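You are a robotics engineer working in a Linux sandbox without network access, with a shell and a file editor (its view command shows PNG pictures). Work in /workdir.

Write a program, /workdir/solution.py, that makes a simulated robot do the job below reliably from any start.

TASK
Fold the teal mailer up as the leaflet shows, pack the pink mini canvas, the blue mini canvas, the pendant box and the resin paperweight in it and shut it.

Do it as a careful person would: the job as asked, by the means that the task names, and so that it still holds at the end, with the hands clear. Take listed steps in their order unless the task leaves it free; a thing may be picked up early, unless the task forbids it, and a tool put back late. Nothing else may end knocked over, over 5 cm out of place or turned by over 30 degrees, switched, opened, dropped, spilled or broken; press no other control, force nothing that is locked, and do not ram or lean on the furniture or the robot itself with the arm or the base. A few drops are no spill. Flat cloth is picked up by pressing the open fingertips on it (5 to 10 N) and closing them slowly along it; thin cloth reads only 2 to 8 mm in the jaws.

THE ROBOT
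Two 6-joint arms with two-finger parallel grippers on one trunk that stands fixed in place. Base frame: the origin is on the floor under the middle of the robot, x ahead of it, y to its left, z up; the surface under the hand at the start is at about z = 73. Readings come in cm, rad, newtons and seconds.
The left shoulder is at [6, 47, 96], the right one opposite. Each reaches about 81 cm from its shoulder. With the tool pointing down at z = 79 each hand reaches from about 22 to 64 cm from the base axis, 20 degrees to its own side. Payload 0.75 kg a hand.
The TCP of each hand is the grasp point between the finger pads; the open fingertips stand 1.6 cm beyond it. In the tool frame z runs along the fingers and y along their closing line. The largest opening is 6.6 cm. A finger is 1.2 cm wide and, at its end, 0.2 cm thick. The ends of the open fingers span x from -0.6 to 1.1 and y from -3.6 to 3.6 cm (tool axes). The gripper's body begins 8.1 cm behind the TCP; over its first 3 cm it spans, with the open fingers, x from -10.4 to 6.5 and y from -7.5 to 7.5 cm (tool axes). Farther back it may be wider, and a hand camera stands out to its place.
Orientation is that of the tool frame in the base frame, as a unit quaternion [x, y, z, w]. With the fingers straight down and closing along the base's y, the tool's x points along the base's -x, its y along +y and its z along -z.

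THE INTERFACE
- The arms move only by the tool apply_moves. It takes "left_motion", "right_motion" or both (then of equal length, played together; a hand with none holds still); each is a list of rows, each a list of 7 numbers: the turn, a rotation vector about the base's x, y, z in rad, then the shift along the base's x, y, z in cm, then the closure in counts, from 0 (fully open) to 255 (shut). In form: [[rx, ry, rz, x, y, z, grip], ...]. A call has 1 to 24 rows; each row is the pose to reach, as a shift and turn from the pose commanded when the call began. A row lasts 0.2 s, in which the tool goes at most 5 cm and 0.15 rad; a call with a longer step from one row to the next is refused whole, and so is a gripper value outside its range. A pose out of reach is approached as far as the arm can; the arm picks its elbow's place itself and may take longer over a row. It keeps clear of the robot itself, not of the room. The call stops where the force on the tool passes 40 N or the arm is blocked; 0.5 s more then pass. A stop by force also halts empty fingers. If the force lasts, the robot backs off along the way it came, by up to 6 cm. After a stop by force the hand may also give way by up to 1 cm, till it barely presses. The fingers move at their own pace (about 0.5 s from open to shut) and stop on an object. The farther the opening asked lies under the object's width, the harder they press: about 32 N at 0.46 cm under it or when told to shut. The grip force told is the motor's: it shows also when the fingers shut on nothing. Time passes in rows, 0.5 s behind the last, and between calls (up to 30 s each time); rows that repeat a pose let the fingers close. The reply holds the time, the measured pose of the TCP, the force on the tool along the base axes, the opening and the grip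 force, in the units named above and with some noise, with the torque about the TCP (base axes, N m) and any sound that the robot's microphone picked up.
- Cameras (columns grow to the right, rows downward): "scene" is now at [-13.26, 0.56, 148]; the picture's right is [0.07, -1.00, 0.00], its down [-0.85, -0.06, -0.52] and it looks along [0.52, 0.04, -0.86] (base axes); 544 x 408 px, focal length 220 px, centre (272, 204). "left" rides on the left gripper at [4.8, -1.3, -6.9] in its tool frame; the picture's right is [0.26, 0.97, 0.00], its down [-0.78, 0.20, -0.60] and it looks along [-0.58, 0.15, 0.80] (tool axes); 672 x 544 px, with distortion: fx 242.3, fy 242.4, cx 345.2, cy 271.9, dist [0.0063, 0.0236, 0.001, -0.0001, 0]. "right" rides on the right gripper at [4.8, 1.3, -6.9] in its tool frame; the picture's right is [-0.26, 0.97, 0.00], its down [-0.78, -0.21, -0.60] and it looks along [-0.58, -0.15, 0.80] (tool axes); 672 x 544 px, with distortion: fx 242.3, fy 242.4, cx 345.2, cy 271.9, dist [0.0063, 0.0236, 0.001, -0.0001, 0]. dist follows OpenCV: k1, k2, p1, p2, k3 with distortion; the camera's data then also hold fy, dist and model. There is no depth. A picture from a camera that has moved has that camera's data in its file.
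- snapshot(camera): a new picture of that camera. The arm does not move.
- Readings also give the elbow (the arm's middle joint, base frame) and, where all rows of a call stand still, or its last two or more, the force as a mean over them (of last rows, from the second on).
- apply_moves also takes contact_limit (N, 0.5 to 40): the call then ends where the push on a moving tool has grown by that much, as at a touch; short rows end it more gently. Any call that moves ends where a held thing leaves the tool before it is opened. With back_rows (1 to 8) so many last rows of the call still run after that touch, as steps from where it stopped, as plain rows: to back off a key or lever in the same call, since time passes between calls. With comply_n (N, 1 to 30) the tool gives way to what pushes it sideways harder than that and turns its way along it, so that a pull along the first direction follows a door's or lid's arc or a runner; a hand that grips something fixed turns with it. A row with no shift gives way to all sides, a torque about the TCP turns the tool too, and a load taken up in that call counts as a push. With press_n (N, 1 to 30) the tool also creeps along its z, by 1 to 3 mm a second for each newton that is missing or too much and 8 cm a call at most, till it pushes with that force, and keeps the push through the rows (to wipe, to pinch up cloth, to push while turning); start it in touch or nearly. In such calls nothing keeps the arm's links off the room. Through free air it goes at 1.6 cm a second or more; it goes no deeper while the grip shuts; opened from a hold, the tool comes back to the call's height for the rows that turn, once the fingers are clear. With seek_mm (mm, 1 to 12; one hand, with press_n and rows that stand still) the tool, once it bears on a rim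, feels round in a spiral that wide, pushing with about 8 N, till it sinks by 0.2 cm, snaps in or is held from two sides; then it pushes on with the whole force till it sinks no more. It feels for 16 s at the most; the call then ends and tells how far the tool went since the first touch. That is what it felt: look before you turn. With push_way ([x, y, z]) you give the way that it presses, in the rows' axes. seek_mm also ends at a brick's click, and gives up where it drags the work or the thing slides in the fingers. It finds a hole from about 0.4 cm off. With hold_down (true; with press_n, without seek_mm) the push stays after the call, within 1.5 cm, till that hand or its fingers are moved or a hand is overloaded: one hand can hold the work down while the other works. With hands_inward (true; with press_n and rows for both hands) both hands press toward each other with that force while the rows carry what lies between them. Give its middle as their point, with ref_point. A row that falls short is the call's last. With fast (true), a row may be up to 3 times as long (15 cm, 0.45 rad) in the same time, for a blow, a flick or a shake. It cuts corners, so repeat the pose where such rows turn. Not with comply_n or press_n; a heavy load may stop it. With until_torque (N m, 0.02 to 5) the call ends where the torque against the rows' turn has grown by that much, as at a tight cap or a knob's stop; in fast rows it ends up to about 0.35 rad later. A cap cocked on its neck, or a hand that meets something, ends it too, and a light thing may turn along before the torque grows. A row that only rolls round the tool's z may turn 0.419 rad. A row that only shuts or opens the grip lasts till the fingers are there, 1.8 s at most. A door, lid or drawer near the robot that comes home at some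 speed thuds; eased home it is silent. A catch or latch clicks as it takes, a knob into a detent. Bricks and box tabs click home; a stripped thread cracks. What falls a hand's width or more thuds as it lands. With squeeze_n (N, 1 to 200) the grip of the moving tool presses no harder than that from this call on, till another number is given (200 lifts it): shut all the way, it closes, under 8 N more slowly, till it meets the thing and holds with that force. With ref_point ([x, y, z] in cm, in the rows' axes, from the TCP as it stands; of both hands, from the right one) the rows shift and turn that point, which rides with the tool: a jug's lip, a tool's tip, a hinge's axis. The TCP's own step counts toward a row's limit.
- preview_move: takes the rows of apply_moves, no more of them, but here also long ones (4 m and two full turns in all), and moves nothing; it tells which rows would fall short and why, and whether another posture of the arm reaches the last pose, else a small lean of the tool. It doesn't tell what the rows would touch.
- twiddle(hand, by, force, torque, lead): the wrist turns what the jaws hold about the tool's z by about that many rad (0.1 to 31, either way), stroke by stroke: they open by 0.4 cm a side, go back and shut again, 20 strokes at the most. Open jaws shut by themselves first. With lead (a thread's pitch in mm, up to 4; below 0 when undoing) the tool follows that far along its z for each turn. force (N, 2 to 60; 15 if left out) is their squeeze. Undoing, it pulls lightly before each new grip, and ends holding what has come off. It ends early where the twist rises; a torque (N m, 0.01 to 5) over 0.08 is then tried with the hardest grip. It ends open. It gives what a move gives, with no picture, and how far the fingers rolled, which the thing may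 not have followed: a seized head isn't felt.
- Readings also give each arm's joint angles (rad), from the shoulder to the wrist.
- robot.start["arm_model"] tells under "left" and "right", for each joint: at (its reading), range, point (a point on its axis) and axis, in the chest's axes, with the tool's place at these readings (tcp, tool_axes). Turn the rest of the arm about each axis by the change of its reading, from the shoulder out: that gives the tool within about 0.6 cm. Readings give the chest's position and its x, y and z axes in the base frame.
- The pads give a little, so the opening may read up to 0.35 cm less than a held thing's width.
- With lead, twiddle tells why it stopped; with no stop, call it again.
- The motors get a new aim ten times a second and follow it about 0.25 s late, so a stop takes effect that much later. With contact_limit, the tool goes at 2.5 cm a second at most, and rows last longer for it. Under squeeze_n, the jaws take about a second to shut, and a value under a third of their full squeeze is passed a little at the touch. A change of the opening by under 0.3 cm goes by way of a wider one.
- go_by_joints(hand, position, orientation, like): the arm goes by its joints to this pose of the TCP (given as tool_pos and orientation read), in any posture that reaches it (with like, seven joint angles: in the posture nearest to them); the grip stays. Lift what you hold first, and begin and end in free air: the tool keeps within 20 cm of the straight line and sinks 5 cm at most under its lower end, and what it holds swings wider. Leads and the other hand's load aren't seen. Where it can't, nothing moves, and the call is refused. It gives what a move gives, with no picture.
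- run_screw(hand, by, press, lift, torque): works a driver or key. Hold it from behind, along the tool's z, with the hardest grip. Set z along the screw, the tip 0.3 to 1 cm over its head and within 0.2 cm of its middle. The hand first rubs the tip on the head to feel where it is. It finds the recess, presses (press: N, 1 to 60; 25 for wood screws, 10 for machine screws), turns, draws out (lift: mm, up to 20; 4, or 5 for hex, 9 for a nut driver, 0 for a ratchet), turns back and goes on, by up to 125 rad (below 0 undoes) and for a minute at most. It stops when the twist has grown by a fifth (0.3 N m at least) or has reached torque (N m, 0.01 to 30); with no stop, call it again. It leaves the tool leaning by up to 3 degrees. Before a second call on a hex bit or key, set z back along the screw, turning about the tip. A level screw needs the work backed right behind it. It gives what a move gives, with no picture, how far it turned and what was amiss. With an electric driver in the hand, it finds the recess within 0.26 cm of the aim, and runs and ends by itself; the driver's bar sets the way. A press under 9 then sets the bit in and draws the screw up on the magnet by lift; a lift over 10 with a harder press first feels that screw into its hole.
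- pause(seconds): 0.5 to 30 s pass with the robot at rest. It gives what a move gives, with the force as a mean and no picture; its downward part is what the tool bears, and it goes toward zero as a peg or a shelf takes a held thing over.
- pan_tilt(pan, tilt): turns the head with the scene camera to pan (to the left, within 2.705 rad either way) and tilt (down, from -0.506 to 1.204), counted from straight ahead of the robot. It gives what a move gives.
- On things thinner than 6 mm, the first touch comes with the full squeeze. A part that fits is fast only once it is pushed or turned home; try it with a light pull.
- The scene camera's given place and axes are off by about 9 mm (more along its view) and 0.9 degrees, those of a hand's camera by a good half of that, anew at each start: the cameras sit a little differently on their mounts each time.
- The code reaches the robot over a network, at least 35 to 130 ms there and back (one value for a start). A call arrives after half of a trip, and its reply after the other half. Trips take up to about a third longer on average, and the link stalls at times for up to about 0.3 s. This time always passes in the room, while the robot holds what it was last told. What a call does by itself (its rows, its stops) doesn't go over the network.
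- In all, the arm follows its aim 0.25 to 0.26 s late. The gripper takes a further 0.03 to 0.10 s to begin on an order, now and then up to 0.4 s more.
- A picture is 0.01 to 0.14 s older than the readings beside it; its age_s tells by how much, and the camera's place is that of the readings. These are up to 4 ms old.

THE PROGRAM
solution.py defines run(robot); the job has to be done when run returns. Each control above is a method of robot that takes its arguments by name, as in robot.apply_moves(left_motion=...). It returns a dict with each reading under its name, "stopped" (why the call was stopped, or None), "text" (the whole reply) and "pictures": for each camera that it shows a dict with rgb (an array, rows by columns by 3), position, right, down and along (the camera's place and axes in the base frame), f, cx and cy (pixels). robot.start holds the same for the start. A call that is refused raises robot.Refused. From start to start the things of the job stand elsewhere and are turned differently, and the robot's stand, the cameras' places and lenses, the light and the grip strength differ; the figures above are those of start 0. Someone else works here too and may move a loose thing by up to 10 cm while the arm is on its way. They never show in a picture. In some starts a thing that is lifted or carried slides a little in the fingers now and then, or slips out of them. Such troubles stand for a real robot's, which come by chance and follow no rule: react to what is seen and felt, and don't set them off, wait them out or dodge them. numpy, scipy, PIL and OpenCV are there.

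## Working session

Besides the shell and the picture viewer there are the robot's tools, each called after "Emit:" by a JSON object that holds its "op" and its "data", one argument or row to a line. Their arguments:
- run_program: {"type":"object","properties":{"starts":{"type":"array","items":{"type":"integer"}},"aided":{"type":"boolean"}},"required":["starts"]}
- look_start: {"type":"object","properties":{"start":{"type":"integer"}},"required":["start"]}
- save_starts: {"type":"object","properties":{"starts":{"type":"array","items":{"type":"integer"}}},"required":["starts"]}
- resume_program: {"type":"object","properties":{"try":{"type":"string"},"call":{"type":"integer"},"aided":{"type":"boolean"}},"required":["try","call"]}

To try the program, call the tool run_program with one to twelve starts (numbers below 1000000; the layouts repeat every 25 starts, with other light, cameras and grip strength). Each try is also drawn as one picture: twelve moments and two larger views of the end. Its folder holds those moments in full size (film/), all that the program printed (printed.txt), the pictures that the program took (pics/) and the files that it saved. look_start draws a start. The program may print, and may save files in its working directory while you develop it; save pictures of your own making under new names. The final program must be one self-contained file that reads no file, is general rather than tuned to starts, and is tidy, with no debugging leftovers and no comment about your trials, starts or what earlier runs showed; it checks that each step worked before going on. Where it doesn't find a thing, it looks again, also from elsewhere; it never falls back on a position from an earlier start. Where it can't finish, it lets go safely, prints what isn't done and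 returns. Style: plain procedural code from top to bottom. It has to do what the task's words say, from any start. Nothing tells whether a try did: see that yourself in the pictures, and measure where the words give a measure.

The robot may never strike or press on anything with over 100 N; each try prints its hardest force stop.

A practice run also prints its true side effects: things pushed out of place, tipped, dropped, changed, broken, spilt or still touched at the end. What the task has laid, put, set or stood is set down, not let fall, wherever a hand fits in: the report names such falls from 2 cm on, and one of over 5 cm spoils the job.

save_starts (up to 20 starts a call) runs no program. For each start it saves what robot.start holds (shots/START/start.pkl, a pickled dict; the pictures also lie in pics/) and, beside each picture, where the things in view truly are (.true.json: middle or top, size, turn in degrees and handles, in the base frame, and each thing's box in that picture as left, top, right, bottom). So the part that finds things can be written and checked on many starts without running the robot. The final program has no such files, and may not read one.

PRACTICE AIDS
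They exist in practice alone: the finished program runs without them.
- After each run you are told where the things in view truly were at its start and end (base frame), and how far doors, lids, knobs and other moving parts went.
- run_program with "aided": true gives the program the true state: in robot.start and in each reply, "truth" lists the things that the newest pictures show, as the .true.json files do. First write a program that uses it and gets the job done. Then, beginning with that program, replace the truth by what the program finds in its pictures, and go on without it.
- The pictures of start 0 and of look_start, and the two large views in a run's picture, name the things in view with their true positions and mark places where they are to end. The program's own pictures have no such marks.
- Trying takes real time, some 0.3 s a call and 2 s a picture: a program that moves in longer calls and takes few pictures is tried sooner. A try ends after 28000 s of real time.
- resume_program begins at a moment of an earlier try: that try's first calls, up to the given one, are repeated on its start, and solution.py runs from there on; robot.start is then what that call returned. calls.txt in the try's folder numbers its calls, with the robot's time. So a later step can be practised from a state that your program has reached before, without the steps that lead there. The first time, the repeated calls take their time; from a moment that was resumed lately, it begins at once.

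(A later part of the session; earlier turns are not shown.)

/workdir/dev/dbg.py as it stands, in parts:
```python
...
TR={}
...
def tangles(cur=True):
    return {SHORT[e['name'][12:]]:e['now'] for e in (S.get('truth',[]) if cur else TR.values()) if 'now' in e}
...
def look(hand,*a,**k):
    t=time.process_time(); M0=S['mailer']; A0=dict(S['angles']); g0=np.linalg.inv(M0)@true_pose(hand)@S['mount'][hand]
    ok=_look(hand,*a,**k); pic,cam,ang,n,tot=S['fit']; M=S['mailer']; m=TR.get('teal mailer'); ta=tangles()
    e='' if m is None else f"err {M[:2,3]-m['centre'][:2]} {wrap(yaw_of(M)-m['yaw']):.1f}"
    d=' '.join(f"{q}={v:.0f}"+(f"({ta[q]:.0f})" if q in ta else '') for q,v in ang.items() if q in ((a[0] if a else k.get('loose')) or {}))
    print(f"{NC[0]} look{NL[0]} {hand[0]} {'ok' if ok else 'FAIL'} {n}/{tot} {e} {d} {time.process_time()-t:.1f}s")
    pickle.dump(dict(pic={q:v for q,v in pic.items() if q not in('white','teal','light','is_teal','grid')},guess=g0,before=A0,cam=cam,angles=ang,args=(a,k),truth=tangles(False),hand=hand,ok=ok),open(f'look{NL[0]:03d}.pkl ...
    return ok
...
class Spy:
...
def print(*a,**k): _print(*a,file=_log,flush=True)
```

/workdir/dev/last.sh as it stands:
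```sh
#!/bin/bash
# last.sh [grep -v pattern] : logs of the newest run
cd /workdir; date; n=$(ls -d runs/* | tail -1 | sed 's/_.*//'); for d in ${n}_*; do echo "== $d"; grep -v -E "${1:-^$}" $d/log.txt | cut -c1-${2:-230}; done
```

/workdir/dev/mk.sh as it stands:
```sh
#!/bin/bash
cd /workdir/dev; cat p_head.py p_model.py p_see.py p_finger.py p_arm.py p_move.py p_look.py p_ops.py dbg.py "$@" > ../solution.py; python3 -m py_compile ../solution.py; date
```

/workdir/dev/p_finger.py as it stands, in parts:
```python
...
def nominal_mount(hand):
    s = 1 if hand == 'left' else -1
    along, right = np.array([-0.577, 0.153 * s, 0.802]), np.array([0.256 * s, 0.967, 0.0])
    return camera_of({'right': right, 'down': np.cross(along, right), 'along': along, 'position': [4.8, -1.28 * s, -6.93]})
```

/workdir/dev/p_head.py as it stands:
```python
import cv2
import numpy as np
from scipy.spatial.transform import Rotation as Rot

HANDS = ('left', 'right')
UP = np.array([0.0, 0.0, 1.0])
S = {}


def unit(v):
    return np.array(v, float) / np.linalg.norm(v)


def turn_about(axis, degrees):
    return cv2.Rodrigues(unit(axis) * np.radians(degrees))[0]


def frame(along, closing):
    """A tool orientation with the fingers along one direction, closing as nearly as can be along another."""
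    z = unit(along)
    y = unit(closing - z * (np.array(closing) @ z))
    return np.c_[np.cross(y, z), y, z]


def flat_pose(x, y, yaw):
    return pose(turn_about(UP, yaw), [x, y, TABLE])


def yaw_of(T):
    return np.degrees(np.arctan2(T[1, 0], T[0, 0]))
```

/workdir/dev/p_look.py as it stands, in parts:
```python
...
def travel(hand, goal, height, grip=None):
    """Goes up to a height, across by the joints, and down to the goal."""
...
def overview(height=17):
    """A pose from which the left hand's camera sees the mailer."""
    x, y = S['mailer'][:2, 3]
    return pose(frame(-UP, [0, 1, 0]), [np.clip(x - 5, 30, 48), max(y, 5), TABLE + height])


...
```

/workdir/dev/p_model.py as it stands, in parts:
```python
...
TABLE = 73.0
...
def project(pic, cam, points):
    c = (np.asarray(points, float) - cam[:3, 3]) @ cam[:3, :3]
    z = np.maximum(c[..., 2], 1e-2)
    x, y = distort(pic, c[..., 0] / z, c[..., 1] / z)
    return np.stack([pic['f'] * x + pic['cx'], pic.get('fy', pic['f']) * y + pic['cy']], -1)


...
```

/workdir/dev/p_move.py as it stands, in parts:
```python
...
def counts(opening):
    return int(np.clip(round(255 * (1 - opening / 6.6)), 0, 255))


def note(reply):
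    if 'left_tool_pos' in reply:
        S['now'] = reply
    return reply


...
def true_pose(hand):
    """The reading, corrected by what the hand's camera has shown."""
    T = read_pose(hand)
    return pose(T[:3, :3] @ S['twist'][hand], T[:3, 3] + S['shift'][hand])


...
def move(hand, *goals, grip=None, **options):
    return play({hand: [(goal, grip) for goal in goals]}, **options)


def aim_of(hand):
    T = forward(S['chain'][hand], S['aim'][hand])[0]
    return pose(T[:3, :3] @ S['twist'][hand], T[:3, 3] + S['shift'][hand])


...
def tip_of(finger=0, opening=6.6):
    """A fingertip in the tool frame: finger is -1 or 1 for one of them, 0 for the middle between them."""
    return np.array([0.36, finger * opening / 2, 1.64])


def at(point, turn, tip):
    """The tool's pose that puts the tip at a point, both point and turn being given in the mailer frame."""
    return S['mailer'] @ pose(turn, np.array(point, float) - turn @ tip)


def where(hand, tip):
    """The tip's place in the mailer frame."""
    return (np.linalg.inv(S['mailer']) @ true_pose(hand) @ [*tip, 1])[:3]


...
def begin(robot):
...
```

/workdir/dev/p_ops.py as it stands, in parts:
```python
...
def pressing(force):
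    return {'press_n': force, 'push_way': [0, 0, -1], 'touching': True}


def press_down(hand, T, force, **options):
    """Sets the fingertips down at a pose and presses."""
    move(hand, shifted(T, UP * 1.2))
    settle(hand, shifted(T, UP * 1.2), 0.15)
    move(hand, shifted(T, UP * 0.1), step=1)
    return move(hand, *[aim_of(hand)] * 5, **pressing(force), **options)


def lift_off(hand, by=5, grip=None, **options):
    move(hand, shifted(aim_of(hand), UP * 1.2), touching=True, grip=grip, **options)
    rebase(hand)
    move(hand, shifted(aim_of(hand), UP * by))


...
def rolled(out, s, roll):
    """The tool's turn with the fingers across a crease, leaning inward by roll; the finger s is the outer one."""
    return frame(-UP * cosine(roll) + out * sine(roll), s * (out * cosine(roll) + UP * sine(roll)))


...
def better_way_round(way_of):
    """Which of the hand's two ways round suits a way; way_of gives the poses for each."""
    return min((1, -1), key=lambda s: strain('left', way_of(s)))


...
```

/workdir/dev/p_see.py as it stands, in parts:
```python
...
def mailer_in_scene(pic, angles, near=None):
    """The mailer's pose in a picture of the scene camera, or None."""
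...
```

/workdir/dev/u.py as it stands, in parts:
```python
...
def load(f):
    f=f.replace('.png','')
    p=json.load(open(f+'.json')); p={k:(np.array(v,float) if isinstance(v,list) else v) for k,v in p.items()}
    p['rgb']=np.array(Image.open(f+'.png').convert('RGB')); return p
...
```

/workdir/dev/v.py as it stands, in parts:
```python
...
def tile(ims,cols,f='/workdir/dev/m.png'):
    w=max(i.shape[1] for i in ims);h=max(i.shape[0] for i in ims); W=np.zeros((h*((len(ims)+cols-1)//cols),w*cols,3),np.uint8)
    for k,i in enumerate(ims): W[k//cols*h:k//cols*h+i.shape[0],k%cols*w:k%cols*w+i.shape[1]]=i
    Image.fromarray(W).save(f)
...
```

```bash
cd /workdir; dev/last.sh ' look' 300
```

```text
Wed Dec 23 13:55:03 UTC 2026
== runs/023_start12
## x5 p14 q8 pre1.0 r0.05: --  w 6.3  [w4.88 a0 F16 A[-5.4  0.3]] d[-0.1  0.7]
## x5 p10 q6 pre1.0 r0.05: OK  w 6.1  [w6.01 a16 F11 A[-5.7  0.3]] d[0.2 0.4]
## x5 p14 q5 pre1.5 r0.05: --  w 6.2  [w5.31 a1 F13 A[-5.3  0.4]] d[0.  1.1]
## x5 p14 q8 pre1.0 r0.06: --  w 6.4  [w5.25 a0 F15 A[-5.1  0.3]][w4.82 a0 F10 A[-4.5  0.3]][w4.88 a0 F9 A[-2.7  0.4]] d[0.1 1.3]
== runs/023_start14
## x5 p14 q8 pre1.0 r0.05: --  w 6.3  [w4.92 a0 F12 A[-5.1  0.1]] d[0.8 0.6]
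## x5 p10 q6 pre1.0 r0.05: --  w 6.3  [w5.15 a0 F6 A[-4.5  0.1]] d[1.  0.7]
## x5 p14 q5 pre1.5 r0.05: --  w 6.4  [w5.25 a0 F11 A[-4.6  0.1]] d[0.8 0.9]
## x5 p14 q8 pre1.0 r0.06: --  w 6.2  [w4.88 a0 F11 A[-5.1  0. ]][w4.88 a0 F6 A[-4.  -0.1]][w4.92 a0 F6 A[-3.  -0.1]] d[1.4 1.4]
== runs/023_start3
## x5 p14 q8 pre1.0 r0.05: --  w 6.2  [w4.88 a0 F14 A[-5.   0.6]] d[0.7 0.8]
## x5 p10 q6 pre1.0 r0.05: --  w 6.3  [w5.08 a0 F12 A[-5.1  0.6]] d[0.1 0.6]
## x5 p14 q5 pre1.5 r0.05: --  w 6.2  [w4.97 a0 F14 A[-4.8  0.6]] d[0.5 1.1]
## x5 p14 q8 pre1.0 r0.06: --  w 6.2  [w5.22 a0 F16 A[-5.3  0.6]][w4.81 a0 F15 A[-4.6  0.9]][w4.71 a0 F17 A[-3.8  1.1]] d[-0.2  0.9]
```

```bash
cd /workdir/dev; cat > t7.py <<'E'
from v import *
ims=[]
for d,ks in (('022_start12',(0,1,4,5)),('022_start14',(0,1,5,7))):
    lk=pickle.load(open(f'/workdir/runs/{d}/look001.pkl','rb')); pic=lk['pic']
    for k in ks:
        im=np.array(Image.open(f'/workdir/runs/{d}/k1_{k}.png'))
        ims.append(im)
tile([cv2.resize(i,None,fx=.6,fy=.6) for i in ims[:2]],2,'/workdir/dev/m0.png')
m=nominal_mount('left')
out=[]
for im in ims:
    row=[]
    for s in (1,-1):
        uv=project(pic,m,np.array([[0.36,s*3.02,1.64]]))[0].astype(int)
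        c=im[uv[1]-35:uv[1]+35,uv[0]-35:uv[0]+35]; c=(255*(c/255.)**0.6).astype(np.uint8)
        row.append(cv2.resize(c,None,fx=4,fy=4,interpolation=cv2.INTER_CUBIC))
    out.append(np.vstack(row))
tile(out,4)
E
python3 t7.py
```

```text
(no output)
```

View /workdir/dev/m.png

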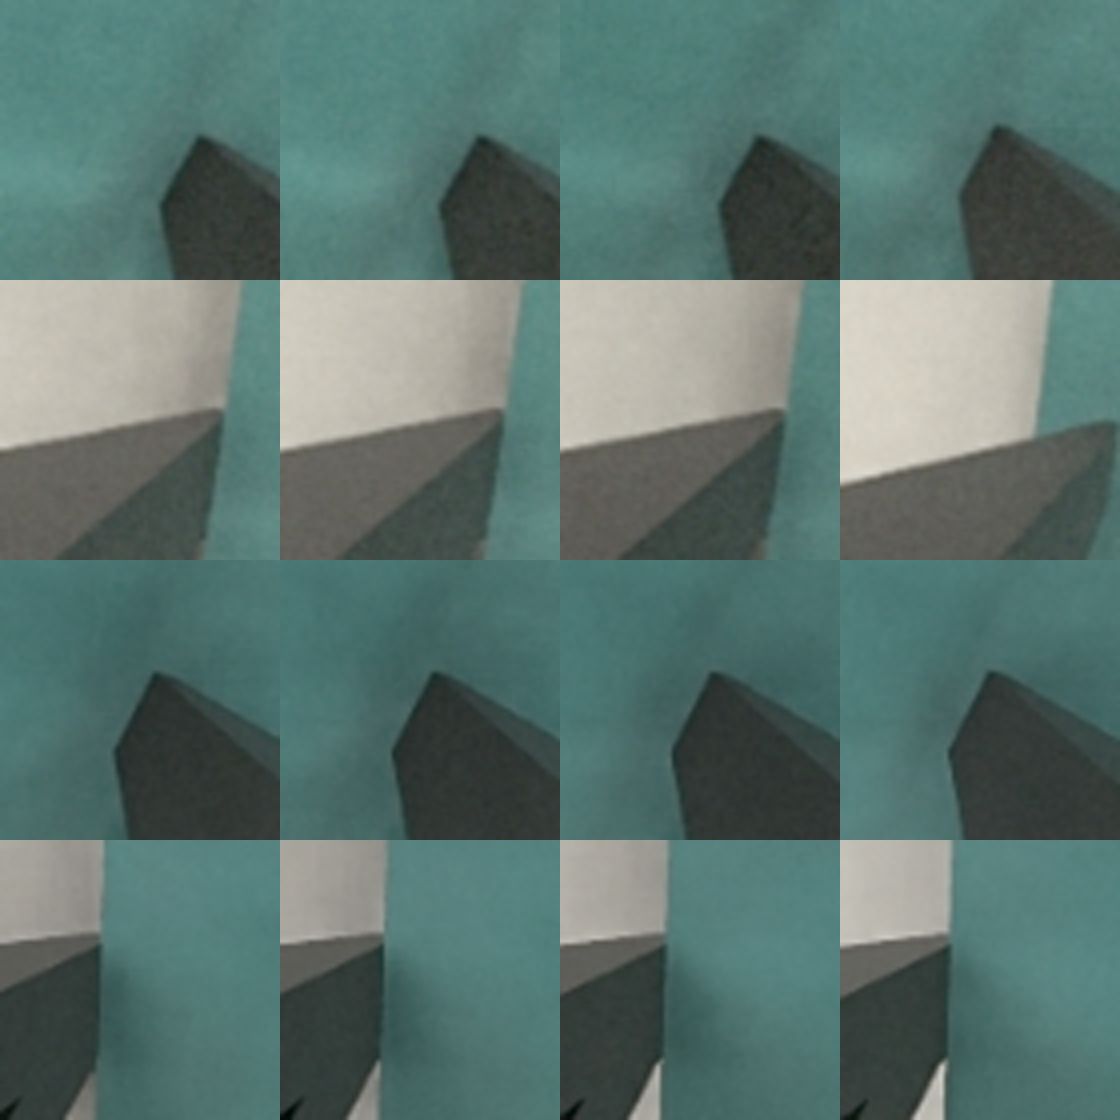

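```bash
cd /workdir; sed -n 8,32p runs/022_start12/calls.txt | cut -c1-220; python3 - <<'E'
import json,glob,numpy as np
for f in sorted(glob.glob('/workdir/runs/022_start12/pics/*left.json'))[:12]:
    p=json.load(open(f)); print(f[-18:],np.round(p['position'],2),np.round(p['along'],3))
E
grep -h -E "grab|bent|taken" runs/01[2-4]*/printed.txt runs/01[2-4]*/log.txt 2>/dev/null | head -12 | cut -c1-200; cat dev/e11.py | head -40
```

```text
8 16.2 s apply_moves
9 17.2 s apply_moves
10 17.3 s snapshot
11 18.4 s apply_moves
12 18.5 s snapshot
13 20.9 s pause
14 21.0 s snapshot
15 23.4 s pause
16 23.5 s snapshot
17 24.6 s apply_moves
18 24.7 s snapshot
19 26.3 s apply_moves
20 26.4 s snapshot
21 27.6 s apply_moves
22 28.4 s apply_moves
23 30.0 s apply_moves
24 30.1 s snapshot
25 31.0 s apply_moves
26 32.0 s apply_moves
27 33.6 s apply_moves
28 39.5 s apply_moves
29 40.6 s apply_moves
30 42.7 s pause
31 44.8 s pause
32 45.6 s apply_moves
pics/000_left.json [ 35.33  27.48 103.94] [ 0.57   0.155 -0.807]
pics/002_left.json [40.97 29.33 96.59] [ 0.572  0.155 -0.806]
pics/005_left.json [50.31 20.61 82.92] [ 0.577  0.188 -0.795]
pics/012_left.json [51.36 20.76 81.89] [ 0.594  0.13  -0.794]
pics/014_left.json [51.41 21.08 82.04] [ 0.594  0.102 -0.798]
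pics/016_left.json [51.41 21.06 82.06] [ 0.594  0.1   -0.798]
pics/019_left.json [51.41 21.06 82.06] [ 0.595  0.099 -0.798]
pics/021_left.json [51.4  21.34 82.13] [ 0.598  0.076 -0.798]
pics/023_left.json [51.48 21.92 82.22] [ 0.6    0.04  -0.799]
pics/028_left.json [50.4  20.49 83.12] [ 0.575  0.185 -0.797]
pics/045_left.json [50.81 20.15 83.56] [ 0.592  0.176 -0.786]
grab l [-4.08 -8.05  2.5 ] F[-3.  1.  4.] w0.2/22 | [46.6, 30.9, 73.3] y-31 t1 back=1 front=42
bent90 l [-3.7  -6.04  3.92] F[-6.  3.  1.] w0.3/22 | [46.1, 31.5, 73.1] y-33 t0 front=84
grab l [-4.03 -7.12  1.47] F[ 2. -6.  3.] w0.2/22 | [46.6, 32.2, 73.2] y-33 t0 front=42
bent110 l [-3.53 -4.    2.91] F[-9.  1.  9.] w0.2/22 | [46.0, 33.6, 73.1] y-34 t0 front=109 outerR=1
grab l [-4.11 -7.65  2.76] F[-9.  8.  5.] w0.2/22 | [46.7, 34.9, 73.3] y-34 t1 front=55
bent135 l [-3.55 -3.68  2.97] F[-9. -1. 11.] w0.2/22 | [45.3, 35.4, 73.1] y-34 t0 bearR=1 fearL=-1 fearR=-1 front=136
DOWN=[0,0,-1]
def run(robot):
    robot=resume(robot,3); h='left'; S['grip'][h]=0
    note(robot.snapshot(camera=h)); true_mailer(); calib(h)
    u=np.array([0,-1.,0]); crease=np.array([4,-5.9,0]); s=1 if (np.linalg.inv(S['mailer'])@true_pose(h))[1,1]<0 else -1; A=tip_of(-s)
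    K=dict(press_n=12,push_way=DOWN,touching=True)
    def g(): n=S['now']; return f"w{n['left_grip_width']:.2f}/{n['left_grip_force']:.1f} a{TR['teal mailer front wall']['now']:.0f}"
    move(h,aim_of(h),aim_of(h),grip=counts(4.0),touching=True,squeeze_n=200); print('free',g(),where(h,tip_of(-s,4)),angs())
    for w in (3.5,3.0,2.5,2.0,1.5,1.0,1.5,2.0,2.5,3.0,4.0):
        move(h,aim_of(h),aim_of(h),aim_of(h),grip=counts(w),**K); print(w,g(),end=' | ')
    print()
    move(h,shifted(aim_of(h),UP*1.5),grip=0,touching=True); rebase(h); true_mailer()
    pa=crease-u*2.5; G=at(pa+UP*0.3,rolled(u,s,15),A); move(h,shifted(G,UP*1.0)); move(h,G); move(h,*[aim_of(h)]*4,**K); show('A',h,A)
    for sq in (1,2,3,4,6,8):
        move(h,aim_of(h),aim_of(h),aim_of(h),grip=255,squeeze_n=sq,**K); print(sq,g(),end=' | ')
    show('\nend',h,A)
    move(h,shifted(aim_of(h),UP*1.5),grip=0,touching=True,squeeze_n=200); rebase(h); move(h,shifted(aim_of(h),UP*8)); true_mailer()
    # ratchet on the right inner wall... first the front-left ear is up, so use the tuck
    u=np.array([0,1.,0]); crease=np.array([-3,23.15,0]); pa=crease-u*1.1
    s=min((1,-1),key=lambda s:strain(h,[at(pa+UP*5,rolled(u,s,r),tip_of(-s)) for r in (0,45)])); A=tip_of(-s); print('strain',strain(h,[at(pa+UP*5,rolled(u,s,r),tip_of(-s)) for r in (0,45)]))
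    def t(): n=S['now']; return f"w{n['left_grip_width']:.1f}/{n['left_grip_force']:.0f} a{TR.get('teal mailer tuck flap',{'now':-1})['now']:.0f}"
    move(h,at(pa+UP*12,rolled(u,s,-2.5),A)); calib(h); move(h,at(pa+UP*4,rolled(u,s,-2.5),A)); calib(h)
    G=at(pa+UP*1.2,rolled(u,s,-2.5),A); move(h,G); settle(h,G,0.12); move(h,at(pa+UP*0.3,rolled(u,s,-2.5),A),step=1)
    K['press_n']=17; move(h,*[aim_of(h)]*5,**K); show('A',h,A)
    for stroke in range(3):
        p0=(np.linalg.inv(S['mailer'])@aim_of(h)@[*A,1])[:3]
        move(h,aim_of(h),aim_of(h),grip=255,squeeze_n=12,**K); print('sq',t(),end=' | '); w=S['now']['left_grip_width']
        for r in (15,30,44):
            p=(np.linalg.inv(S['mailer'])@aim_of(h)@[*tip_of(-s,w),1])[:3]; w=S['now']['left_grip_width']
            move(h,at(p,rolled(u,s,r),tip_of(-s,w)),**K); print(r,t(),end=' | ')
        show('\nstroke',h,tip_of(-s,S['now']['left_grip_width']))
        move(h,shifted(aim_of(h),UP*1),grip=0,touching=True,squeeze_n=200); rebase(h); true_mailer()
        G=at(pa+UP*1.2,rolled(u,s,-1),A); move(h,shifted(G,UP*5)); move(h,G); settle(h,G,0.12); move(h,at(pa+UP*0.3,rolled(u,s,-1),A),step=1); move(h,*[aim_of(h)]*4,**K); show('A',h,A)
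```

```bash
cd /workdir/dev; cat > f7.py <<'E'
def trial(name,crease,out,depth,press,sq,bias,seq,limit=5.0):
    h='left'; crease=np.array(crease,float); out=np.array(out,float); spot=crease-out*(6.6-depth-.25)
    s=better_way_round(lambda s:[at(spot+UP*4,rolled(out,s,r),tip_of(-s)) for r in (0,45,-45)])
    travel(h,at(spot+UP*2.0,rolled(out,s,bias),tip_of(-s)),TABLE+7,grip=0)
    look(h,wide=2)
    M0=TR['teal mailer']['centre']
    press_down(h,at(spot+UP*0.2,rolled(out,s,bias),tip_of(-s)),press,led=False)
    def st(tag):
        n=S['now']; w=n['left_grip_width']; T=np.linalg.inv(S['mailer'])@true_pose(h); R=S['mailer'][:3,:3]; o=R@out; e=np.cross(UP,o); F=np.array(n['left_ft_force']); Q=np.array(n['left_torque'])
        A=where(h,tip_of(-s,w))-crease
        print(f"   {tag} roll{np.degrees(np.arcsin(s*T[2,1])):.1f} w{w:.2f} g{n['left_grip_force']:.1f} a{tangles().get(name,-99):.1f} Fout{F@o:.0f} Fe{F@e:.0f} Fz{F[2]:.0f} Q{Q@e:.2f} A{A@out:.2f},{A@np.cross(UP,out):.2f},{A[2]:.2f} M{np.array(TR['teal mailer']['centre'][:2])-M0[:2]}")
    print(f"## {name} p{press} q{sq} b{bias}"); st('pr')
    ok=move(h,aim_of(h),aim_of(h),grip=counts(limit),squeeze_n=sq,led=False,**pressing(press))
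    w1=S['now']['left_grip_width']; tip=tip_of(-s,w1); pivot=(np.linalg.inv(S['mailer'])@aim_of(h)@[*tip,1])[:3]
    st('sq')
    for i,r in enumerate(seq):
        move(h,at(pivot,rolled(out,s,r),tip),turn=0.08,led=False,touching=True)
        st(r)
        if tangles().get(name,-99)<1.5 and i>0: break
    lift_off(h,1.0,grip=0,squeeze_n=200)
    M1=TR['teal mailer']['centre']; S['mailer'][:2,3]+=np.array(M1[:2])-M0[:2]; S['angles'][name]=tangles().get(name,0)
def run(robot):
    begin(Spy(robot)); note(robot.start); S['mailer']=mailer_in_scene(robot.start['pictures']['scene'],{})
    travel('left',overview(),95); look('left',wide=3)
    trial('front',[5,-5.9,0],[0,-1,0],5.72,16,11,-2.6,np.arange(0,21,2))
    for name,c,o in ((('fearL',[-9.5,-8.3,0],[-1,0,0]),('bearL',[-9.5,8.3,0],[-1,0,0])) if S['mailer'][0,3]>45 else (('fearR',[9.5,-8.3,0],[1,0,0]),('bearR',[9.5,8.3,0],[1,0,0]))):
        trial(name,c,o,5.38,16,11,-2.6,[3,10,20,32,44],limit=4.6)
E
./mk.sh f7.py
```

```text
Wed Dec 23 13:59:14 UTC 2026
```

Emit:
{"op": "run_program", "data": {
  "starts": [12,14],
  "aided": true
}}

```text
start 12: the program ran to its end; ended at 72 s after 43 calls; force stops 0; side effects: none; picture: runs/024_start12/film.png
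truly, at the start (base frame, cm): teal mailer middle [50.0, 30.6, 73.1], turned 2.0 degrees; pink mini canvas middle [47.3, -5.0, 74.9], turned -96.0 degrees; teal mailer inside top [50.0, 31.0, 73.3], turned 2.0 degrees; blue mini canvas middle [46.3, -13.1, 74.9], turned -103.0 degrees; pendant box middle [58.1, -6.9, 75.0], turned -106.0 degrees; resin paperweight middle [57.2, -15.0, 75.0], turned -100.0 degrees; teal mailer left outer wall middle [37.2, 30.3, 73.1], turned to -0.0 degrees (shut 90.0, open 0.0); teal mailer left wall top middle [34.0, 30.2, 73.1], turned to 0.0 degrees (shut 90.0, open 0.0); teal mailer left front ear middle [38.1, 21.6, 73.1], turned to -0.0 degrees (shut 90.0, open 0.0); teal mailer left inner wall middle [30.8, 30.1, 73.1], turned to 0.0 degrees (shut 90.0, open 0.0); teal mailer left back ear middle [37.6, 39.0, 73.1], turned to 0.0 degrees (shut 90.0, open 0.0); teal mailer front wall middle [50.2, 21.9, 73.1], turned to 0.0 degrees (shut 90.0, open 0.0); teal mailer back wall middle [49.7, 39.4, 73.1], turned to -0.0 degrees (shut 90.0, open 0.0); teal mailer left lid wing middle [38.7, 47.9, 73.1], turned to 0.0 degrees (shut 90.0, open 0.0); teal mailer lid middle [49.5, 48.1, 73.1], turned to -0.0 degrees (shut 90.0, open 0.0); teal mailer right outer wall middle [62.7, 31.0, 73.1], turned to -0.0 degrees (shut 90.0, open 0.0)
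truly, at the end (base frame, cm): teal mailer middle [50.7, 30.4, 73.2], turned 3.0 degrees; pink mini canvas middle [47.3, -5.0, 74.9], turned -96.0 degrees; teal mailer inside top [50.7, 30.8, 73.3], turned 3.0 degrees; blue mini canvas middle [46.3, -13.1, 74.9], turned -103.0 degrees; pendant box middle [58.1, -6.9, 75.0], turned -106.0 degrees; resin paperweight middle [57.2, -15.0, 75.0], turned -100.0 degrees; teal mailer left back ear middle [38.1, 38.4, 73.3], turned to 4.4 degrees (shut 90.0, open 0.0); teal mailer left outer wall middle [38.0, 29.7, 73.2], turned to 0.2 degrees (shut 90.0, open 0.0); teal mailer left lid wing middle [38.8, 47.3, 73.2], turned to 0.4 degrees (shut 90.0, open 0.0); teal mailer left wall top middle [34.7, 29.5, 73.2], turned to -0.0 degrees (shut 90.0, open 0.0); teal mailer back wall middle [50.2, 39.2, 73.2], turned to 0.0 degrees (shut 90.0, open 0.0); teal mailer left inner wall middle [31.5, 29.3, 73.2], turned to -0.0 degrees (shut 90.0, open 0.0); teal mailer lid middle [49.7, 47.8, 73.2], turned to 0.0 degrees (shut 90.0, open 0.0); teal mailer left front ear middle [39.1, 21.0, 73.4], turned to 4.9 degrees (shut 90.0, open 0.0); teal mailer front wall middle [51.2, 21.6, 73.2], turned to 0.0 degrees (shut 90.0, open 0.0); teal mailer tuck flap middle [49.2, 56.1, 73.2], turned to 0.0 degrees (shut 90.0, open 0.0)
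truly, parts that move: teal mailer left outer wall turns from 90 (shut) to 0 (open) degrees: -0 at the start, -0 to 0.2 on the way, 0.2 at the end; teal mailer left wall top turns from 90 (shut) to 0 (open) degrees: 0 at the start, 0 to 0 on the way, -0 at the end; teal mailer left front ear turns from 90 (shut) to 0 (open) degrees: -0 at the start, -0 to 14.3 on the way, 4.9 at the end; teal mailer left inner wall turns from 90 (shut) to 0 (open) degrees: 0 at the start, 0 to 0 on the way, -0 at the end; teal mailer left back ear turns from 90 (shut) to 0 (open) degrees: 0 at the start, 0 to 14.1 on the way, 4.4 at the end; teal mailer front wall turns from 90 (shut) to 0 (open) degrees: 0 at the start, 0 to 11.2 on the way, 0 at the end; teal mailer back wall turns from 90 (shut) to 0 (open) degrees: -0 at the start, -0.1 to -0 on the way, 0 at the end; teal mailer left lid wing turns from 90 (shut) to 0 (open) degrees: 0 at the start, 0 to 0.4 on the way, 0.4 at the end

start 14: the program ran to its end; ended at 79 s after 47 calls; force stops 0; side effects: none; picture: runs/024_start14/film.png
truly, at the start (base frame, cm): teal mailer middle [38.6, 31.0, 73.1], turned -27.0 degrees; pink mini canvas middle [28.1, -7.0, 74.9], turned -15.0 degrees; teal mailer inside top [38.8, 31.3, 73.3], turned -27.0 degrees; blue mini canvas middle [36.0, -9.1, 74.9], turned -22.0 degrees; pendant box middle [31.6, 3.4, 75.0], turned -25.0 degrees; resin paperweight middle [39.5, 1.3, 75.0], turned -19.0 degrees; order board middle [33.8, -2.6, 73.5], turned -19.0 degrees; teal mailer left outer wall middle [27.3, 36.8, 73.1], turned to -0.0 degrees (shut 90.0, open 0.0); teal mailer back wall middle [42.6, 38.8, 73.1], turned to -0.0 degrees (shut 90.0, open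 0.0); teal mailer front wall middle [34.6, 23.2, 73.1], turned to 0.0 degrees (shut 90.0, open 0.0); teal mailer left wall top middle [24.4, 38.3, 73.1], turned to -0.0 degrees (shut 90.0, open 0.0); teal mailer left back ear middle [31.8, 44.2, 73.1], turned to 0.0 degrees (shut 90.0, open 0.0); teal mailer left front ear middle [23.9, 28.8, 73.1], turned to -0.0 degrees (shut 90.0, open 0.0); teal mailer left inner wall middle [21.6, 39.7, 73.1], turned to 0.0 degrees (shut 90.0, open 0.0); teal mailer right outer wall middle [50.0, 25.2, 73.1], turned to -0.0 degrees (shut 90.0, open 0.0); teal mailer lid middle [46.6, 46.5, 73.1], turned to -0.0 degrees (shut 90.0, open 0.0)
truly, at the end (base frame, cm): teal mailer middle [39.6, 31.4, 73.2], turned -19.0 degrees; pink mini canvas middle [28.1, -7.0, 74.9], turned -15.0 degrees; teal mailer inside top [39.7, 31.7, 73.3], turned -19.0 degrees; blue mini canvas middle [36.0, -9.1, 74.9], turned -22.0 degrees; pendant box middle [31.6, 3.4, 75.0], turned -25.0 degrees; resin paperweight middle [39.5, 1.3, 75.0], turned -19.0 degrees; teal mailer right back ear middle [53.8, 35.6, 73.7], turned to 11.5 degrees (shut 90.0, open 0.0); teal mailer right lid wing middle [55.6, 44.4, 73.2], turned to 0.2 degrees (shut 90.0, open 0.0); teal mailer right outer wall middle [51.6, 27.2, 73.2], turned to 0.1 degrees (shut 90.0, open 0.0); teal mailer right wall top middle [54.7, 26.1, 73.2], turned to -0.0 degrees (shut 90.0, open 0.0); teal mailer back wall middle [42.4, 39.7, 73.1], turned to -0.0 degrees (shut 90.0, open 0.0); teal mailer right inner wall middle [57.7, 25.1, 73.2], turned to -0.0 degrees (shut 90.0, open 0.0); teal mailer lid middle [45.3, 47.9, 73.2], turned to 0.0 degrees (shut 90.0, open 0.0); teal mailer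 right front ear middle [48.1, 19.2, 73.5], turned to 7.5 degrees (shut 90.0, open 0.0); teal mailer tuck flap middle [48.0, 55.7, 73.2], turned to 0.0 degrees (shut 90.0, open 0.0); teal mailer front wall middle [36.7, 23.1, 73.2], turned to 0.1 degrees (shut 90.0, open 0.0)
truly, parts that move: teal mailer left outer wall turns from 90 (shut) to 0 (open) degrees: -0 at the start, -0 to 0.4 on the way, 0 at the end; teal mailer back wall turns from 90 (shut) to 0 (open) degrees: -0 at the start, -0.1 to 0.1 on the way, -0 at the end; teal mailer front wall turns from 90 (shut) to 0 (open) degrees: 0 at the start, 0 to 15.4 on the way, 0.1 at the end; teal mailer left wall top turns from 90 (shut) to 0 (open) degrees: -0 at the start, -0 to -0 on the way, -0 at the end; teal mailer left back ear turns from 90 (shut) to 0 (open) degrees: 0 at the start, 0 to 0 on the way, 0 at the end; teal mailer left front ear turns from 90 (shut) to 0 (open) degrees: -0 at the start, -0 to 0.1 on the way, 0.1 at the end; teal mailer left inner wall turns from 90 (shut) to 0 (open) degrees: 0 at the start, 0 to 0 on the way, 0 at the end; teal mailer right outer wall turns from 90 (shut) to 0 (open) degrees: -0 at the start, -0 to 0.1 on the way, 0.1 at the end
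```

```bash
cd /workdir; dev/last.sh ' look' 300
```

```text
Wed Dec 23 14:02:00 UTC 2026
== runs/024_start12
## front p16 q11 b-2.6
   pr roll-2.2 w6.60 g0.0 a0.1 Fout-3 Fe-9 Fz22 Q1.02 A-0.64,0.29,0.11 M[0.1 0. ]
   sq roll-2.3 w6.40 g9.7 a0.1 Fout-0 Fe-3 Fz17 Q0.76 A-0.56,0.35,0.14 M[ 0.2 -0.1]
   0 roll-0.4 w6.37 g8.9 a2.3 Fout5 Fe6 Fz20 Q1.14 A-0.53,0.44,0.14 M[ 0.2 -0.1]
   2 roll1.7 w6.37 g9.3 a4.6 Fout3 Fe6 Fz21 Q1.20 A-0.54,0.43,0.16 M[ 0.2 -0.2]
   4 roll3.7 w6.37 g9.7 a6.8 Fout3 Fe5 Fz20 Q1.23 A-0.56,0.49,0.17 M[ 0.2 -0.2]
   6 roll5.7 w6.34 g9.5 a9.2 Fout3 Fe5 Fz20 Q1.23 A-0.53,0.50,0.19 M[ 0.2 -0.2]
   8 roll7.6 w6.34 g8.8 a11.2 Fout2 Fe6 Fz19 Q1.16 A-0.55,0.51,0.21 M[ 0.2 -0.2]
   10 roll10.0 w4.98 g1.2 a0.2 Fout-4 Fe-3 Fz16 Q0.51 A-0.18,0.65,0.21 M[ 0.4 -0.5]
## fearL p16 q11 b-2.6
   pr roll-3.1 w6.60 g0.9 a0.0 Fout7 Fe-6 Fz23 Q-0.75 A-0.99,-0.11,0.22 M[0. 0.]
   sq roll-3.1 w6.17 g9.3 a0.1 Fout4 Fe-4 Fz17 Q-0.41 A-0.57,-0.09,0.20 M[-0.2 -0.1]
   3 roll2.4 w6.11 g9.5 a6.4 Fout10 Fe-8 Fz12 Q0.57 A-0.65,-0.07,0.19 M[-0.2  0. ]
   10 roll9.6 w5.91 g8.9 a14.3 Fout10 Fe-7 Fz15 Q0.38 A-0.52,-0.07,0.21 M[-0.2  0. ]
   20 roll19.8 w4.55 g0.0 a4.7 Fout8 Fe-5 Fz7 Q0.22 A0.05,-0.02,0.20 M[-0.3  0. ]
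   32 roll31.4 w4.55 g0.0 a4.7 Fout10 Fe-4 Fz8 Q0.34 A0.06,-0.04,0.24 M[-0.3  0. ]
   44 roll43.5 w4.55 g0.0 a4.7 Fout13 Fe-6 Fz5 Q0.29 A0.09,-0.02,0.25 M[-0.3  0. ]
## bearL p16 q11 b-2.6
   pr roll-2.8 w6.60 g0.0 a0.0 Fout6 Fe0 Fz19 Q-0.51 A-0.92,-0.02,0.05 M[0.1 0. ]
   sq roll-2.9 w6.11 g8.8 a-0.0 Fout5 Fe-3 Fz15 Q0.24 A-0.73,0.04,0.08 M[0. 0.]
   3 roll2.5 w6.11 g9.5 a6.1 Fout9 Fe-2 Fz14 Q0.63 A-0.74,0.03,0.04 M[0. 0.]
   10 roll9.6 w6.01 g9.8 a14.1 Fout11 Fe-3 Fz13 Q0.58 A-0.69,0.04,0.05 M[0. 0.]
   20 roll20.1 w4.72 g0.1 a3.9 Fout9 Fe-2 Fz7 Q0.06 A0.06,0.07,0.04 M[0.2 0. ]
   32 roll31.5 w4.65 g0.0 a3.9 Fout9 Fe-2 Fz6 Q0.33 A0.08,0.10,0.02 M[0.1 0. ]
   44 roll43.8 w4.65 g0.0 a4.2 Fout12 Fe-2 Fz6 Q0.30 A0.07,0.04,0.03 M[0.1 0. ]
== runs/024_start14
## front p16 q11 b-2.6
   pr roll-2.5 w6.53 g0.0 a0.0 Fout-4 Fe-19 Fz23 Q-0.66 A-0.61,0.17,0.14 M[0. 0.]
   sq roll-2.3 w5.97 g9.6 a0.3 Fout-1 Fe-12 Fz15 Q0.44 A-0.17,0.37,0.14 M[ 0.1 -0.2]
   0 roll-0.4 w5.97 g9.4 a2.4 Fout1 Fe-2 Fz18 Q0.91 A-0.20,0.45,0.13 M[ 0.1 -0.3]
   2 roll1.6 w5.94 g9.3 a4.5 Fout3 Fe2 Fz17 Q0.87 A-0.17,0.48,0.12 M[ 0.2 -0.3]
   4 roll4.0 w5.94 g9.9 a7.0 Fout2 Fe-1 Fz19 Q0.88 A-0.19,0.47,0.07 M[ 0.2 -0.3]
   6 roll5.9 w5.94 g9.9 a9.0 Fout1 Fe-1 Fz17 Q0.85 A-0.21,0.56,0.06 M[ 0.3 -0.4]
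   8 roll8.2 w5.91 g9.6 a11.4 Fout1 Fe4 Fz16 Q0.84 A-0.18,0.52,0.02 M[ 0.3 -0.4]
   10 roll10.1 w5.91 g9.3 a13.4 Fout-1 Fe4 Fz17 Q0.86 A-0.18,0.50,0.03 M[ 0.3 -0.4]
   12 roll12.2 w5.87 g10.0 a15.4 Fout-1 Fe1 Fz13 Q0.68 A-0.15,0.53,0.01 M[ 0.3 -0.5]
   14 roll14.3 w4.98 g0.0 a0.2 Fout0 Fe0 Fz7 Q0.07 A0.23,0.66,0.01 M[ 0.4 -0.7]
## fearR p16 q11 b-2.6
   pr roll-2.8 w6.60 g0.7 a0.0 Fout-6 Fe1 Fz22 Q1.18 A-1.05,-0.01,0.32 M[0. 0.]
   sq roll-2.8 w6.53 g9.7 a0.1 Fout-5 Fe0 Fz19 Q0.89 A-0.99,-0.02,0.32 M[ 0.1 -0.1]
   3 roll3.0 w6.50 g9.9 a7.1 Fout-2 Fe1 Fz20 Q1.02 A-0.92,-0.14,0.38 M[ 0.1 -0.1]
   10 roll10.1 w6.44 g9.6 a15.6 Fout0 Fe-1 Fz21 Q1.47 A-0.80,-0.29,0.41 M[ 0.2 -0.2]
   20 roll21.0 w4.85 g0.9 a7.5 Fout-2 Fe1 Fz12 Q0.29 A0.05,-0.42,0.56 M[ 0.4 -0.3]
   32 roll32.5 w4.46 g0.1 a7.5 Fout4 Fe-5 Fz5 Q0.09 A0.16,-0.66,0.49 M[ 0.6 -0.3]
   44 roll43.4 w4.55 g0.1 a7.5 Fout3 Fe-1 Fz7 Q0.34 A-0.26,-0.16,0.48 M[0.6 0.4]
## bearR p16 q11 b-2.6
   pr roll-2.3 w6.34 g0.0 a-0.0 Fout-13 Fe-2 Fz23 Q-0.01 A-0.74,-0.01,0.21 M[0.1 0. ]
   sq roll-2.1 w6.11 g8.9 a0.4 Fout-6 Fe-3 Fz18 Q0.43 A-0.53,0.01,0.21 M[0.1 0. ]
   3 roll3.7 w6.07 g9.9 a6.9 Fout1 Fe-3 Fz18 Q0.93 A-0.51,-0.05,0.22 M[0.1 0. ]
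   10 roll10.5 w6.04 g9.0 a14.7 Fout2 Fe-2 Fz21 Q1.40 A-0.46,-0.17,0.23 M[0.2 0. ]
   20 roll21.6 w5.18 g3.4 a23.7 Fout2 Fe-1 Fz12 Q0.72 A0.40,-0.21,0.38 M[ 0.4 -0.2]
   32 roll30.9 w5.15 g9.5 a32.9 Fout4 Fe1 Fz12 Q0.81 A0.33,-0.35,0.40 M[ 0.4 -0.2]
   44 roll31.5 w5.15 g9.8 a33.4 Fout3 Fe-0 Fz10 Q0.79 A0.31,-0.35,0.38 M[ 0.4 -0.2]
```

```bash
cd /workdir/dev; python3 - <<'E'
s=open('f7.py').read()
s=s.replace("def trial(name,crease,out,depth,press,sq,bias,seq,limit=5.0):","def trial(name,crease,out,depth,press,sq,bias,seq,q2,drift,act,limit=5.0):")
s=s.replace("move(h,at(pivot,rolled(out,s,r),tip),turn=0.08,led=False,touching=True)","""pivot[2]=(np.linalg.inv(S['mailer'])@aim_of(h)@[*tip,1])[2]
        move(h,at(pivot-out*drift*r,rolled(out,s,r),tip),turn=0.08,led=False,squeeze_n=q2,**(pressing(press) if act else dict(touching=True)))""")
s=s.replace("## {name} p{press} q{sq} b{bias}","## {name} p{press} q{sq}>{q2} drift{drift} act{act}")
s=s[:s.index("    trial('front'")]+"""    (n1,c1,o1),(n2,c2,o2)=((('fearL',[-9.5,-8.3,0],[-1,0,0]),('bearL',[-9.5,8.3,0],[-1,0,0])) if S['mailer'][0,3]>45 else (('fearR',[9.5,-8.3,0],[1,0,0]),('bearR',[9.5,8.3,0],[1,0,0])))
    seq=[3,10,17,25,34,44]
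    trial(n2,c2,o2,5.38,17,11,-2.6,seq,3,0.03,1,limit=4.6)
    trial(n1,c1,o1,5.38,17,11,-2.6,seq,3,0,0,limit=4.6)
    trial('front',[0+4*(-1 if n1=='fearR' else 1),-5.9,0],[0,-1,0],5.72,17,11,-2.6,seq,4,0.02,1)
"""
open('f8.py','w').write(s)
E
./mk.sh f8.py
```

```text
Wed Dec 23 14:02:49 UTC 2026
```

Emit:
{"op": "run_program", "data": {
  "starts": [12,14],
  "aided": true
}}

```text
start 12: the program ran to its end; ended at 66 s after 40 calls; force stops 3, the hardest at 46 N; side effects: none; picture: runs/025_start12/film.png
truly, at the start (base frame, cm): teal mailer middle [50.0, 30.6, 73.1], turned 2.0 degrees; pink mini canvas middle [47.3, -5.0, 74.9], turned -96.0 degrees; teal mailer inside top [50.0, 31.0, 73.3], turned 2.0 degrees; blue mini canvas middle [46.3, -13.1, 74.9], turned -103.0 degrees; pendant box middle [58.1, -6.9, 75.0], turned -106.0 degrees; resin paperweight middle [57.2, -15.0, 75.0], turned -100.0 degrees; teal mailer left outer wall middle [37.2, 30.3, 73.1], turned to -0.0 degrees (shut 90.0, open 0.0); teal mailer left wall top middle [34.0, 30.2, 73.1], turned to 0.0 degrees (shut 90.0, open 0.0); teal mailer left front ear middle [38.1, 21.6, 73.1], turned to -0.0 degrees (shut 90.0, open 0.0); teal mailer left inner wall middle [30.8, 30.1, 73.1], turned to 0.0 degrees (shut 90.0, open 0.0); teal mailer left back ear middle [37.6, 39.0, 73.1], turned to 0.0 degrees (shut 90.0, open 0.0); teal mailer front wall middle [50.2, 21.9, 73.1], turned to 0.0 degrees (shut 90.0, open 0.0); teal mailer back wall middle [49.7, 39.4, 73.1], turned to -0.0 degrees (shut 90.0, open 0.0); teal mailer left lid wing middle [38.7, 47.9, 73.1], turned to 0.0 degrees (shut 90.0, open 0.0); teal mailer lid middle [49.5, 48.1, 73.1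], turned to -0.0 degrees (shut 90.0, open 0.0); teal mailer right outer wall middle [62.7, 31.0, 73.1], turned to -0.0 degrees (shut 90.0, open 0.0)
truly, at the end (base frame, cm): teal mailer middle [52.6, 29.9, 73.2], turned 1.0 degrees; pink mini canvas middle [47.3, -5.0, 74.9], turned -96.0 degrees; teal mailer inside top [52.6, 30.3, 73.3], turned 1.0 degrees; blue mini canvas middle [46.3, -13.1, 74.9], turned -103.0 degrees; pendant box middle [58.1, -6.9, 75.0], turned -106.0 degrees; resin paperweight middle [57.2, -15.0, 75.0], turned -100.0 degrees; teal mailer front wall middle [52.8, 21.1, 73.2], turned to 1.3 degrees (shut 90.0, open 0.0); teal mailer right front ear middle [64.9, 21.5, 73.2], turned to 0.0 degrees (shut 90.0, open 0.0); teal mailer right outer wall middle [65.3, 30.2, 73.2], turned to 0.0 degrees (shut 90.0, open 0.0); teal mailer right wall top middle [68.6, 30.2, 73.2], turned to -0.0 degrees (shut 90.0, open 0.0); teal mailer left front ear middle [40.7, 21.0, 73.6], turned to 8.6 degrees (shut 90.0, open 0.0); teal mailer right inner wall middle [71.7, 30.3, 73.2], turned to 0.0 degrees (shut 90.0, open 0.0); teal mailer back wall middle [52.4, 38.7, 73.2], turned to -0.0 degrees (shut 90.0, open 0.0); teal mailer right back ear middle [64.5, 38.8, 73.2], turned to 0.0 degrees (shut 90.0, open 0.0); teal mailer left outer wall middle [39.8, 29.6, 73.2], turned to 0.0 degrees (shut 90.0, open 0.0); teal mailer left wall top middle [36.6, 29.5, 73.2], turned to -0.0 degrees (shut 90.0, open 0.0)
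truly, parts that move: teal mailer left outer wall turns from 90 (shut) to 0 (open) degrees: -0 at the start, -0 to 0.3 on the way, 0 at the end; teal mailer left wall top turns from 90 (shut) to 0 (open) degrees: 0 at the start, 0 to 0 on the way, -0 at the end; teal mailer left front ear turns from 90 (shut) to 0 (open) degrees: -0 at the start, -0 to 21.6 on the way, 8.6 at the end; teal mailer left inner wall turns from 90 (shut) to 0 (open) degrees: 0 at the start, 0 to 0 on the way, -0 at the end; teal mailer left back ear turns from 90 (shut) to 0 (open) degrees: 0 at the start, 0 to 0.1 on the way, 0.1 at the end; teal mailer front wall turns from 90 (shut) to 0 (open) degrees: 0 at the start, 0 to 1.4 on the way, 1.3 at the end; teal mailer back wall turns from 90 (shut) to 0 (open) degrees: -0 at the start, -0.1 to -0 on the way, -0 at the end; teal mailer left lid wing turns from 90 (shut) to 0 (open) degrees: 0 at the start, 0 to 0.4 on the way, 0.4 at the end

start 14: the program ran to its end; ended at 62 s after 36 calls; force stops 0; side effects: none; picture: runs/025_start14/film.png
truly, at the start (base frame, cm): teal mailer middle [38.6, 31.0, 73.1], turned -27.0 degrees; pink mini canvas middle [28.1, -7.0, 74.9], turned -15.0 degrees; teal mailer inside top [38.8, 31.3, 73.3], turned -27.0 degrees; blue mini canvas middle [36.0, -9.1, 74.9], turned -22.0 degrees; pendant box middle [31.6, 3.4, 75.0], turned -25.0 degrees; resin paperweight middle [39.5, 1.3, 75.0], turned -19.0 degrees; order board middle [33.8, -2.6, 73.5], turned -19.0 degrees; teal mailer left outer wall middle [27.3, 36.8, 73.1], turned to -0.0 degrees (shut 90.0, open 0.0); teal mailer back wall middle [42.6, 38.8, 73.1], turned to -0.0 degrees (shut 90.0, open 0.0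); teal mailer front wall middle [34.6, 23.2, 73.1], turned to 0.0 degrees (shut 90.0, open 0.0); teal mailer left wall top middle [24.4, 38.3, 73.1], turned to -0.0 degrees (shut 90.0, open 0.0); teal mailer left back ear middle [31.8, 44.2, 73.1], turned to 0.0 degrees (shut 90.0, open 0.0); teal mailer left front ear middle [23.9, 28.8, 73.1], turned to -0.0 degrees (shut 90.0, open 0.0); teal mailer left inner wall middle [21.6, 39.7, 73.1], turned to 0.0 degrees (shut 90.0, open 0.0); teal mailer right outer wall middle [50.0, 25.2, 73.1], turned to -0.0 degrees (shut 90.0, open 0.0); teal mailer lid middle [46.6, 46.5, 73.1], turned to -0.0 degrees (shut 90.0, open 0.0)
truly, at the end (base frame, cm): teal mailer middle [40.2, 30.5, 73.2], turned -25.0 degrees; pink mini canvas middle [28.1, -7.0, 74.9], turned -15.0 degrees; teal mailer inside top [40.4, 30.8, 73.3], turned -25.0 degrees; blue mini canvas middle [36.0, -9.1, 74.9], turned -22.0 degrees; pendant box middle [31.6, 3.4, 75.0], turned -25.0 degrees; resin paperweight middle [39.5, 1.3, 75.0], turned -19.0 degrees; teal mailer front wall middle [36.6, 22.5, 73.2], turned to 0.5 degrees (shut 90.0, open 0.0); teal mailer left front ear middle [25.6, 27.6, 73.2], turned to 0.1 degrees (shut 90.0, open 0.0); teal mailer left outer wall middle [28.6, 35.8, 73.2], turned to 0.0 degrees (shut 90.0, open 0.0); teal mailer left wall top middle [25.7, 37.1, 73.2], turned to -0.0 degrees (shut 90.0, open 0.0); teal mailer right front ear middle [47.7, 17.6, 73.2], turned to 0.3 degrees (shut 90.0, open 0.0); teal mailer left inner wall middle [22.8, 38.4, 73.2], turned to -0.0 degrees (shut 90.0, open 0.0); teal mailer back wall middle [43.9, 38.5, 73.2], turned to -0.1 degrees (shut 90.0, open 0.0); teal mailer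 right outer wall middle [51.8, 25.2, 73.2], turned to 0.2 degrees (shut 90.0, open 0.0); teal mailer left back ear middle [32.8, 43.4, 73.2], turned to 0.0 degrees (shut 90.0, open 0.0); teal mailer right wall top middle [54.8, 23.8, 73.2], turned to -0.0 degrees (shut 90.0, open 0.0)
truly, parts that move: teal mailer left outer wall turns from 90 (shut) to 0 (open) degrees: -0 at the start, -0 to 0.1 on the way, 0 at the end; teal mailer back wall turns from 90 (shut) to 0 (open) degrees: -0 at the start, -0.1 to 0.1 on the way, -0.1 at the end; teal mailer front wall turns from 90 (shut) to 0 (open) degrees: 0 at the start, 0 to 5.3 on the way, 0.5 at the end; teal mailer left wall top turns from 90 (shut) to 0 (open) degrees: -0 at the start, -0 to -0 on the way, -0 at the end; teal mailer left back ear turns from 90 (shut) to 0 (open) degrees: 0 at the start, 0 to 0 on the way, 0 at the end; teal mailer left front ear turns from 90 (shut) to 0 (open) degrees: -0 at the start, -0 to 0.1 on the way, 0.1 at the end; teal mailer left inner wall turns from 90 (shut) to 0 (open) degrees: 0 at the start, 0 to 0 on the way, -0 at the end; teal mailer right outer wall turns from 90 (shut) to 0 (open) degrees: -0 at the start, -0 to 0.2 on the way, 0.2 at the end
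```

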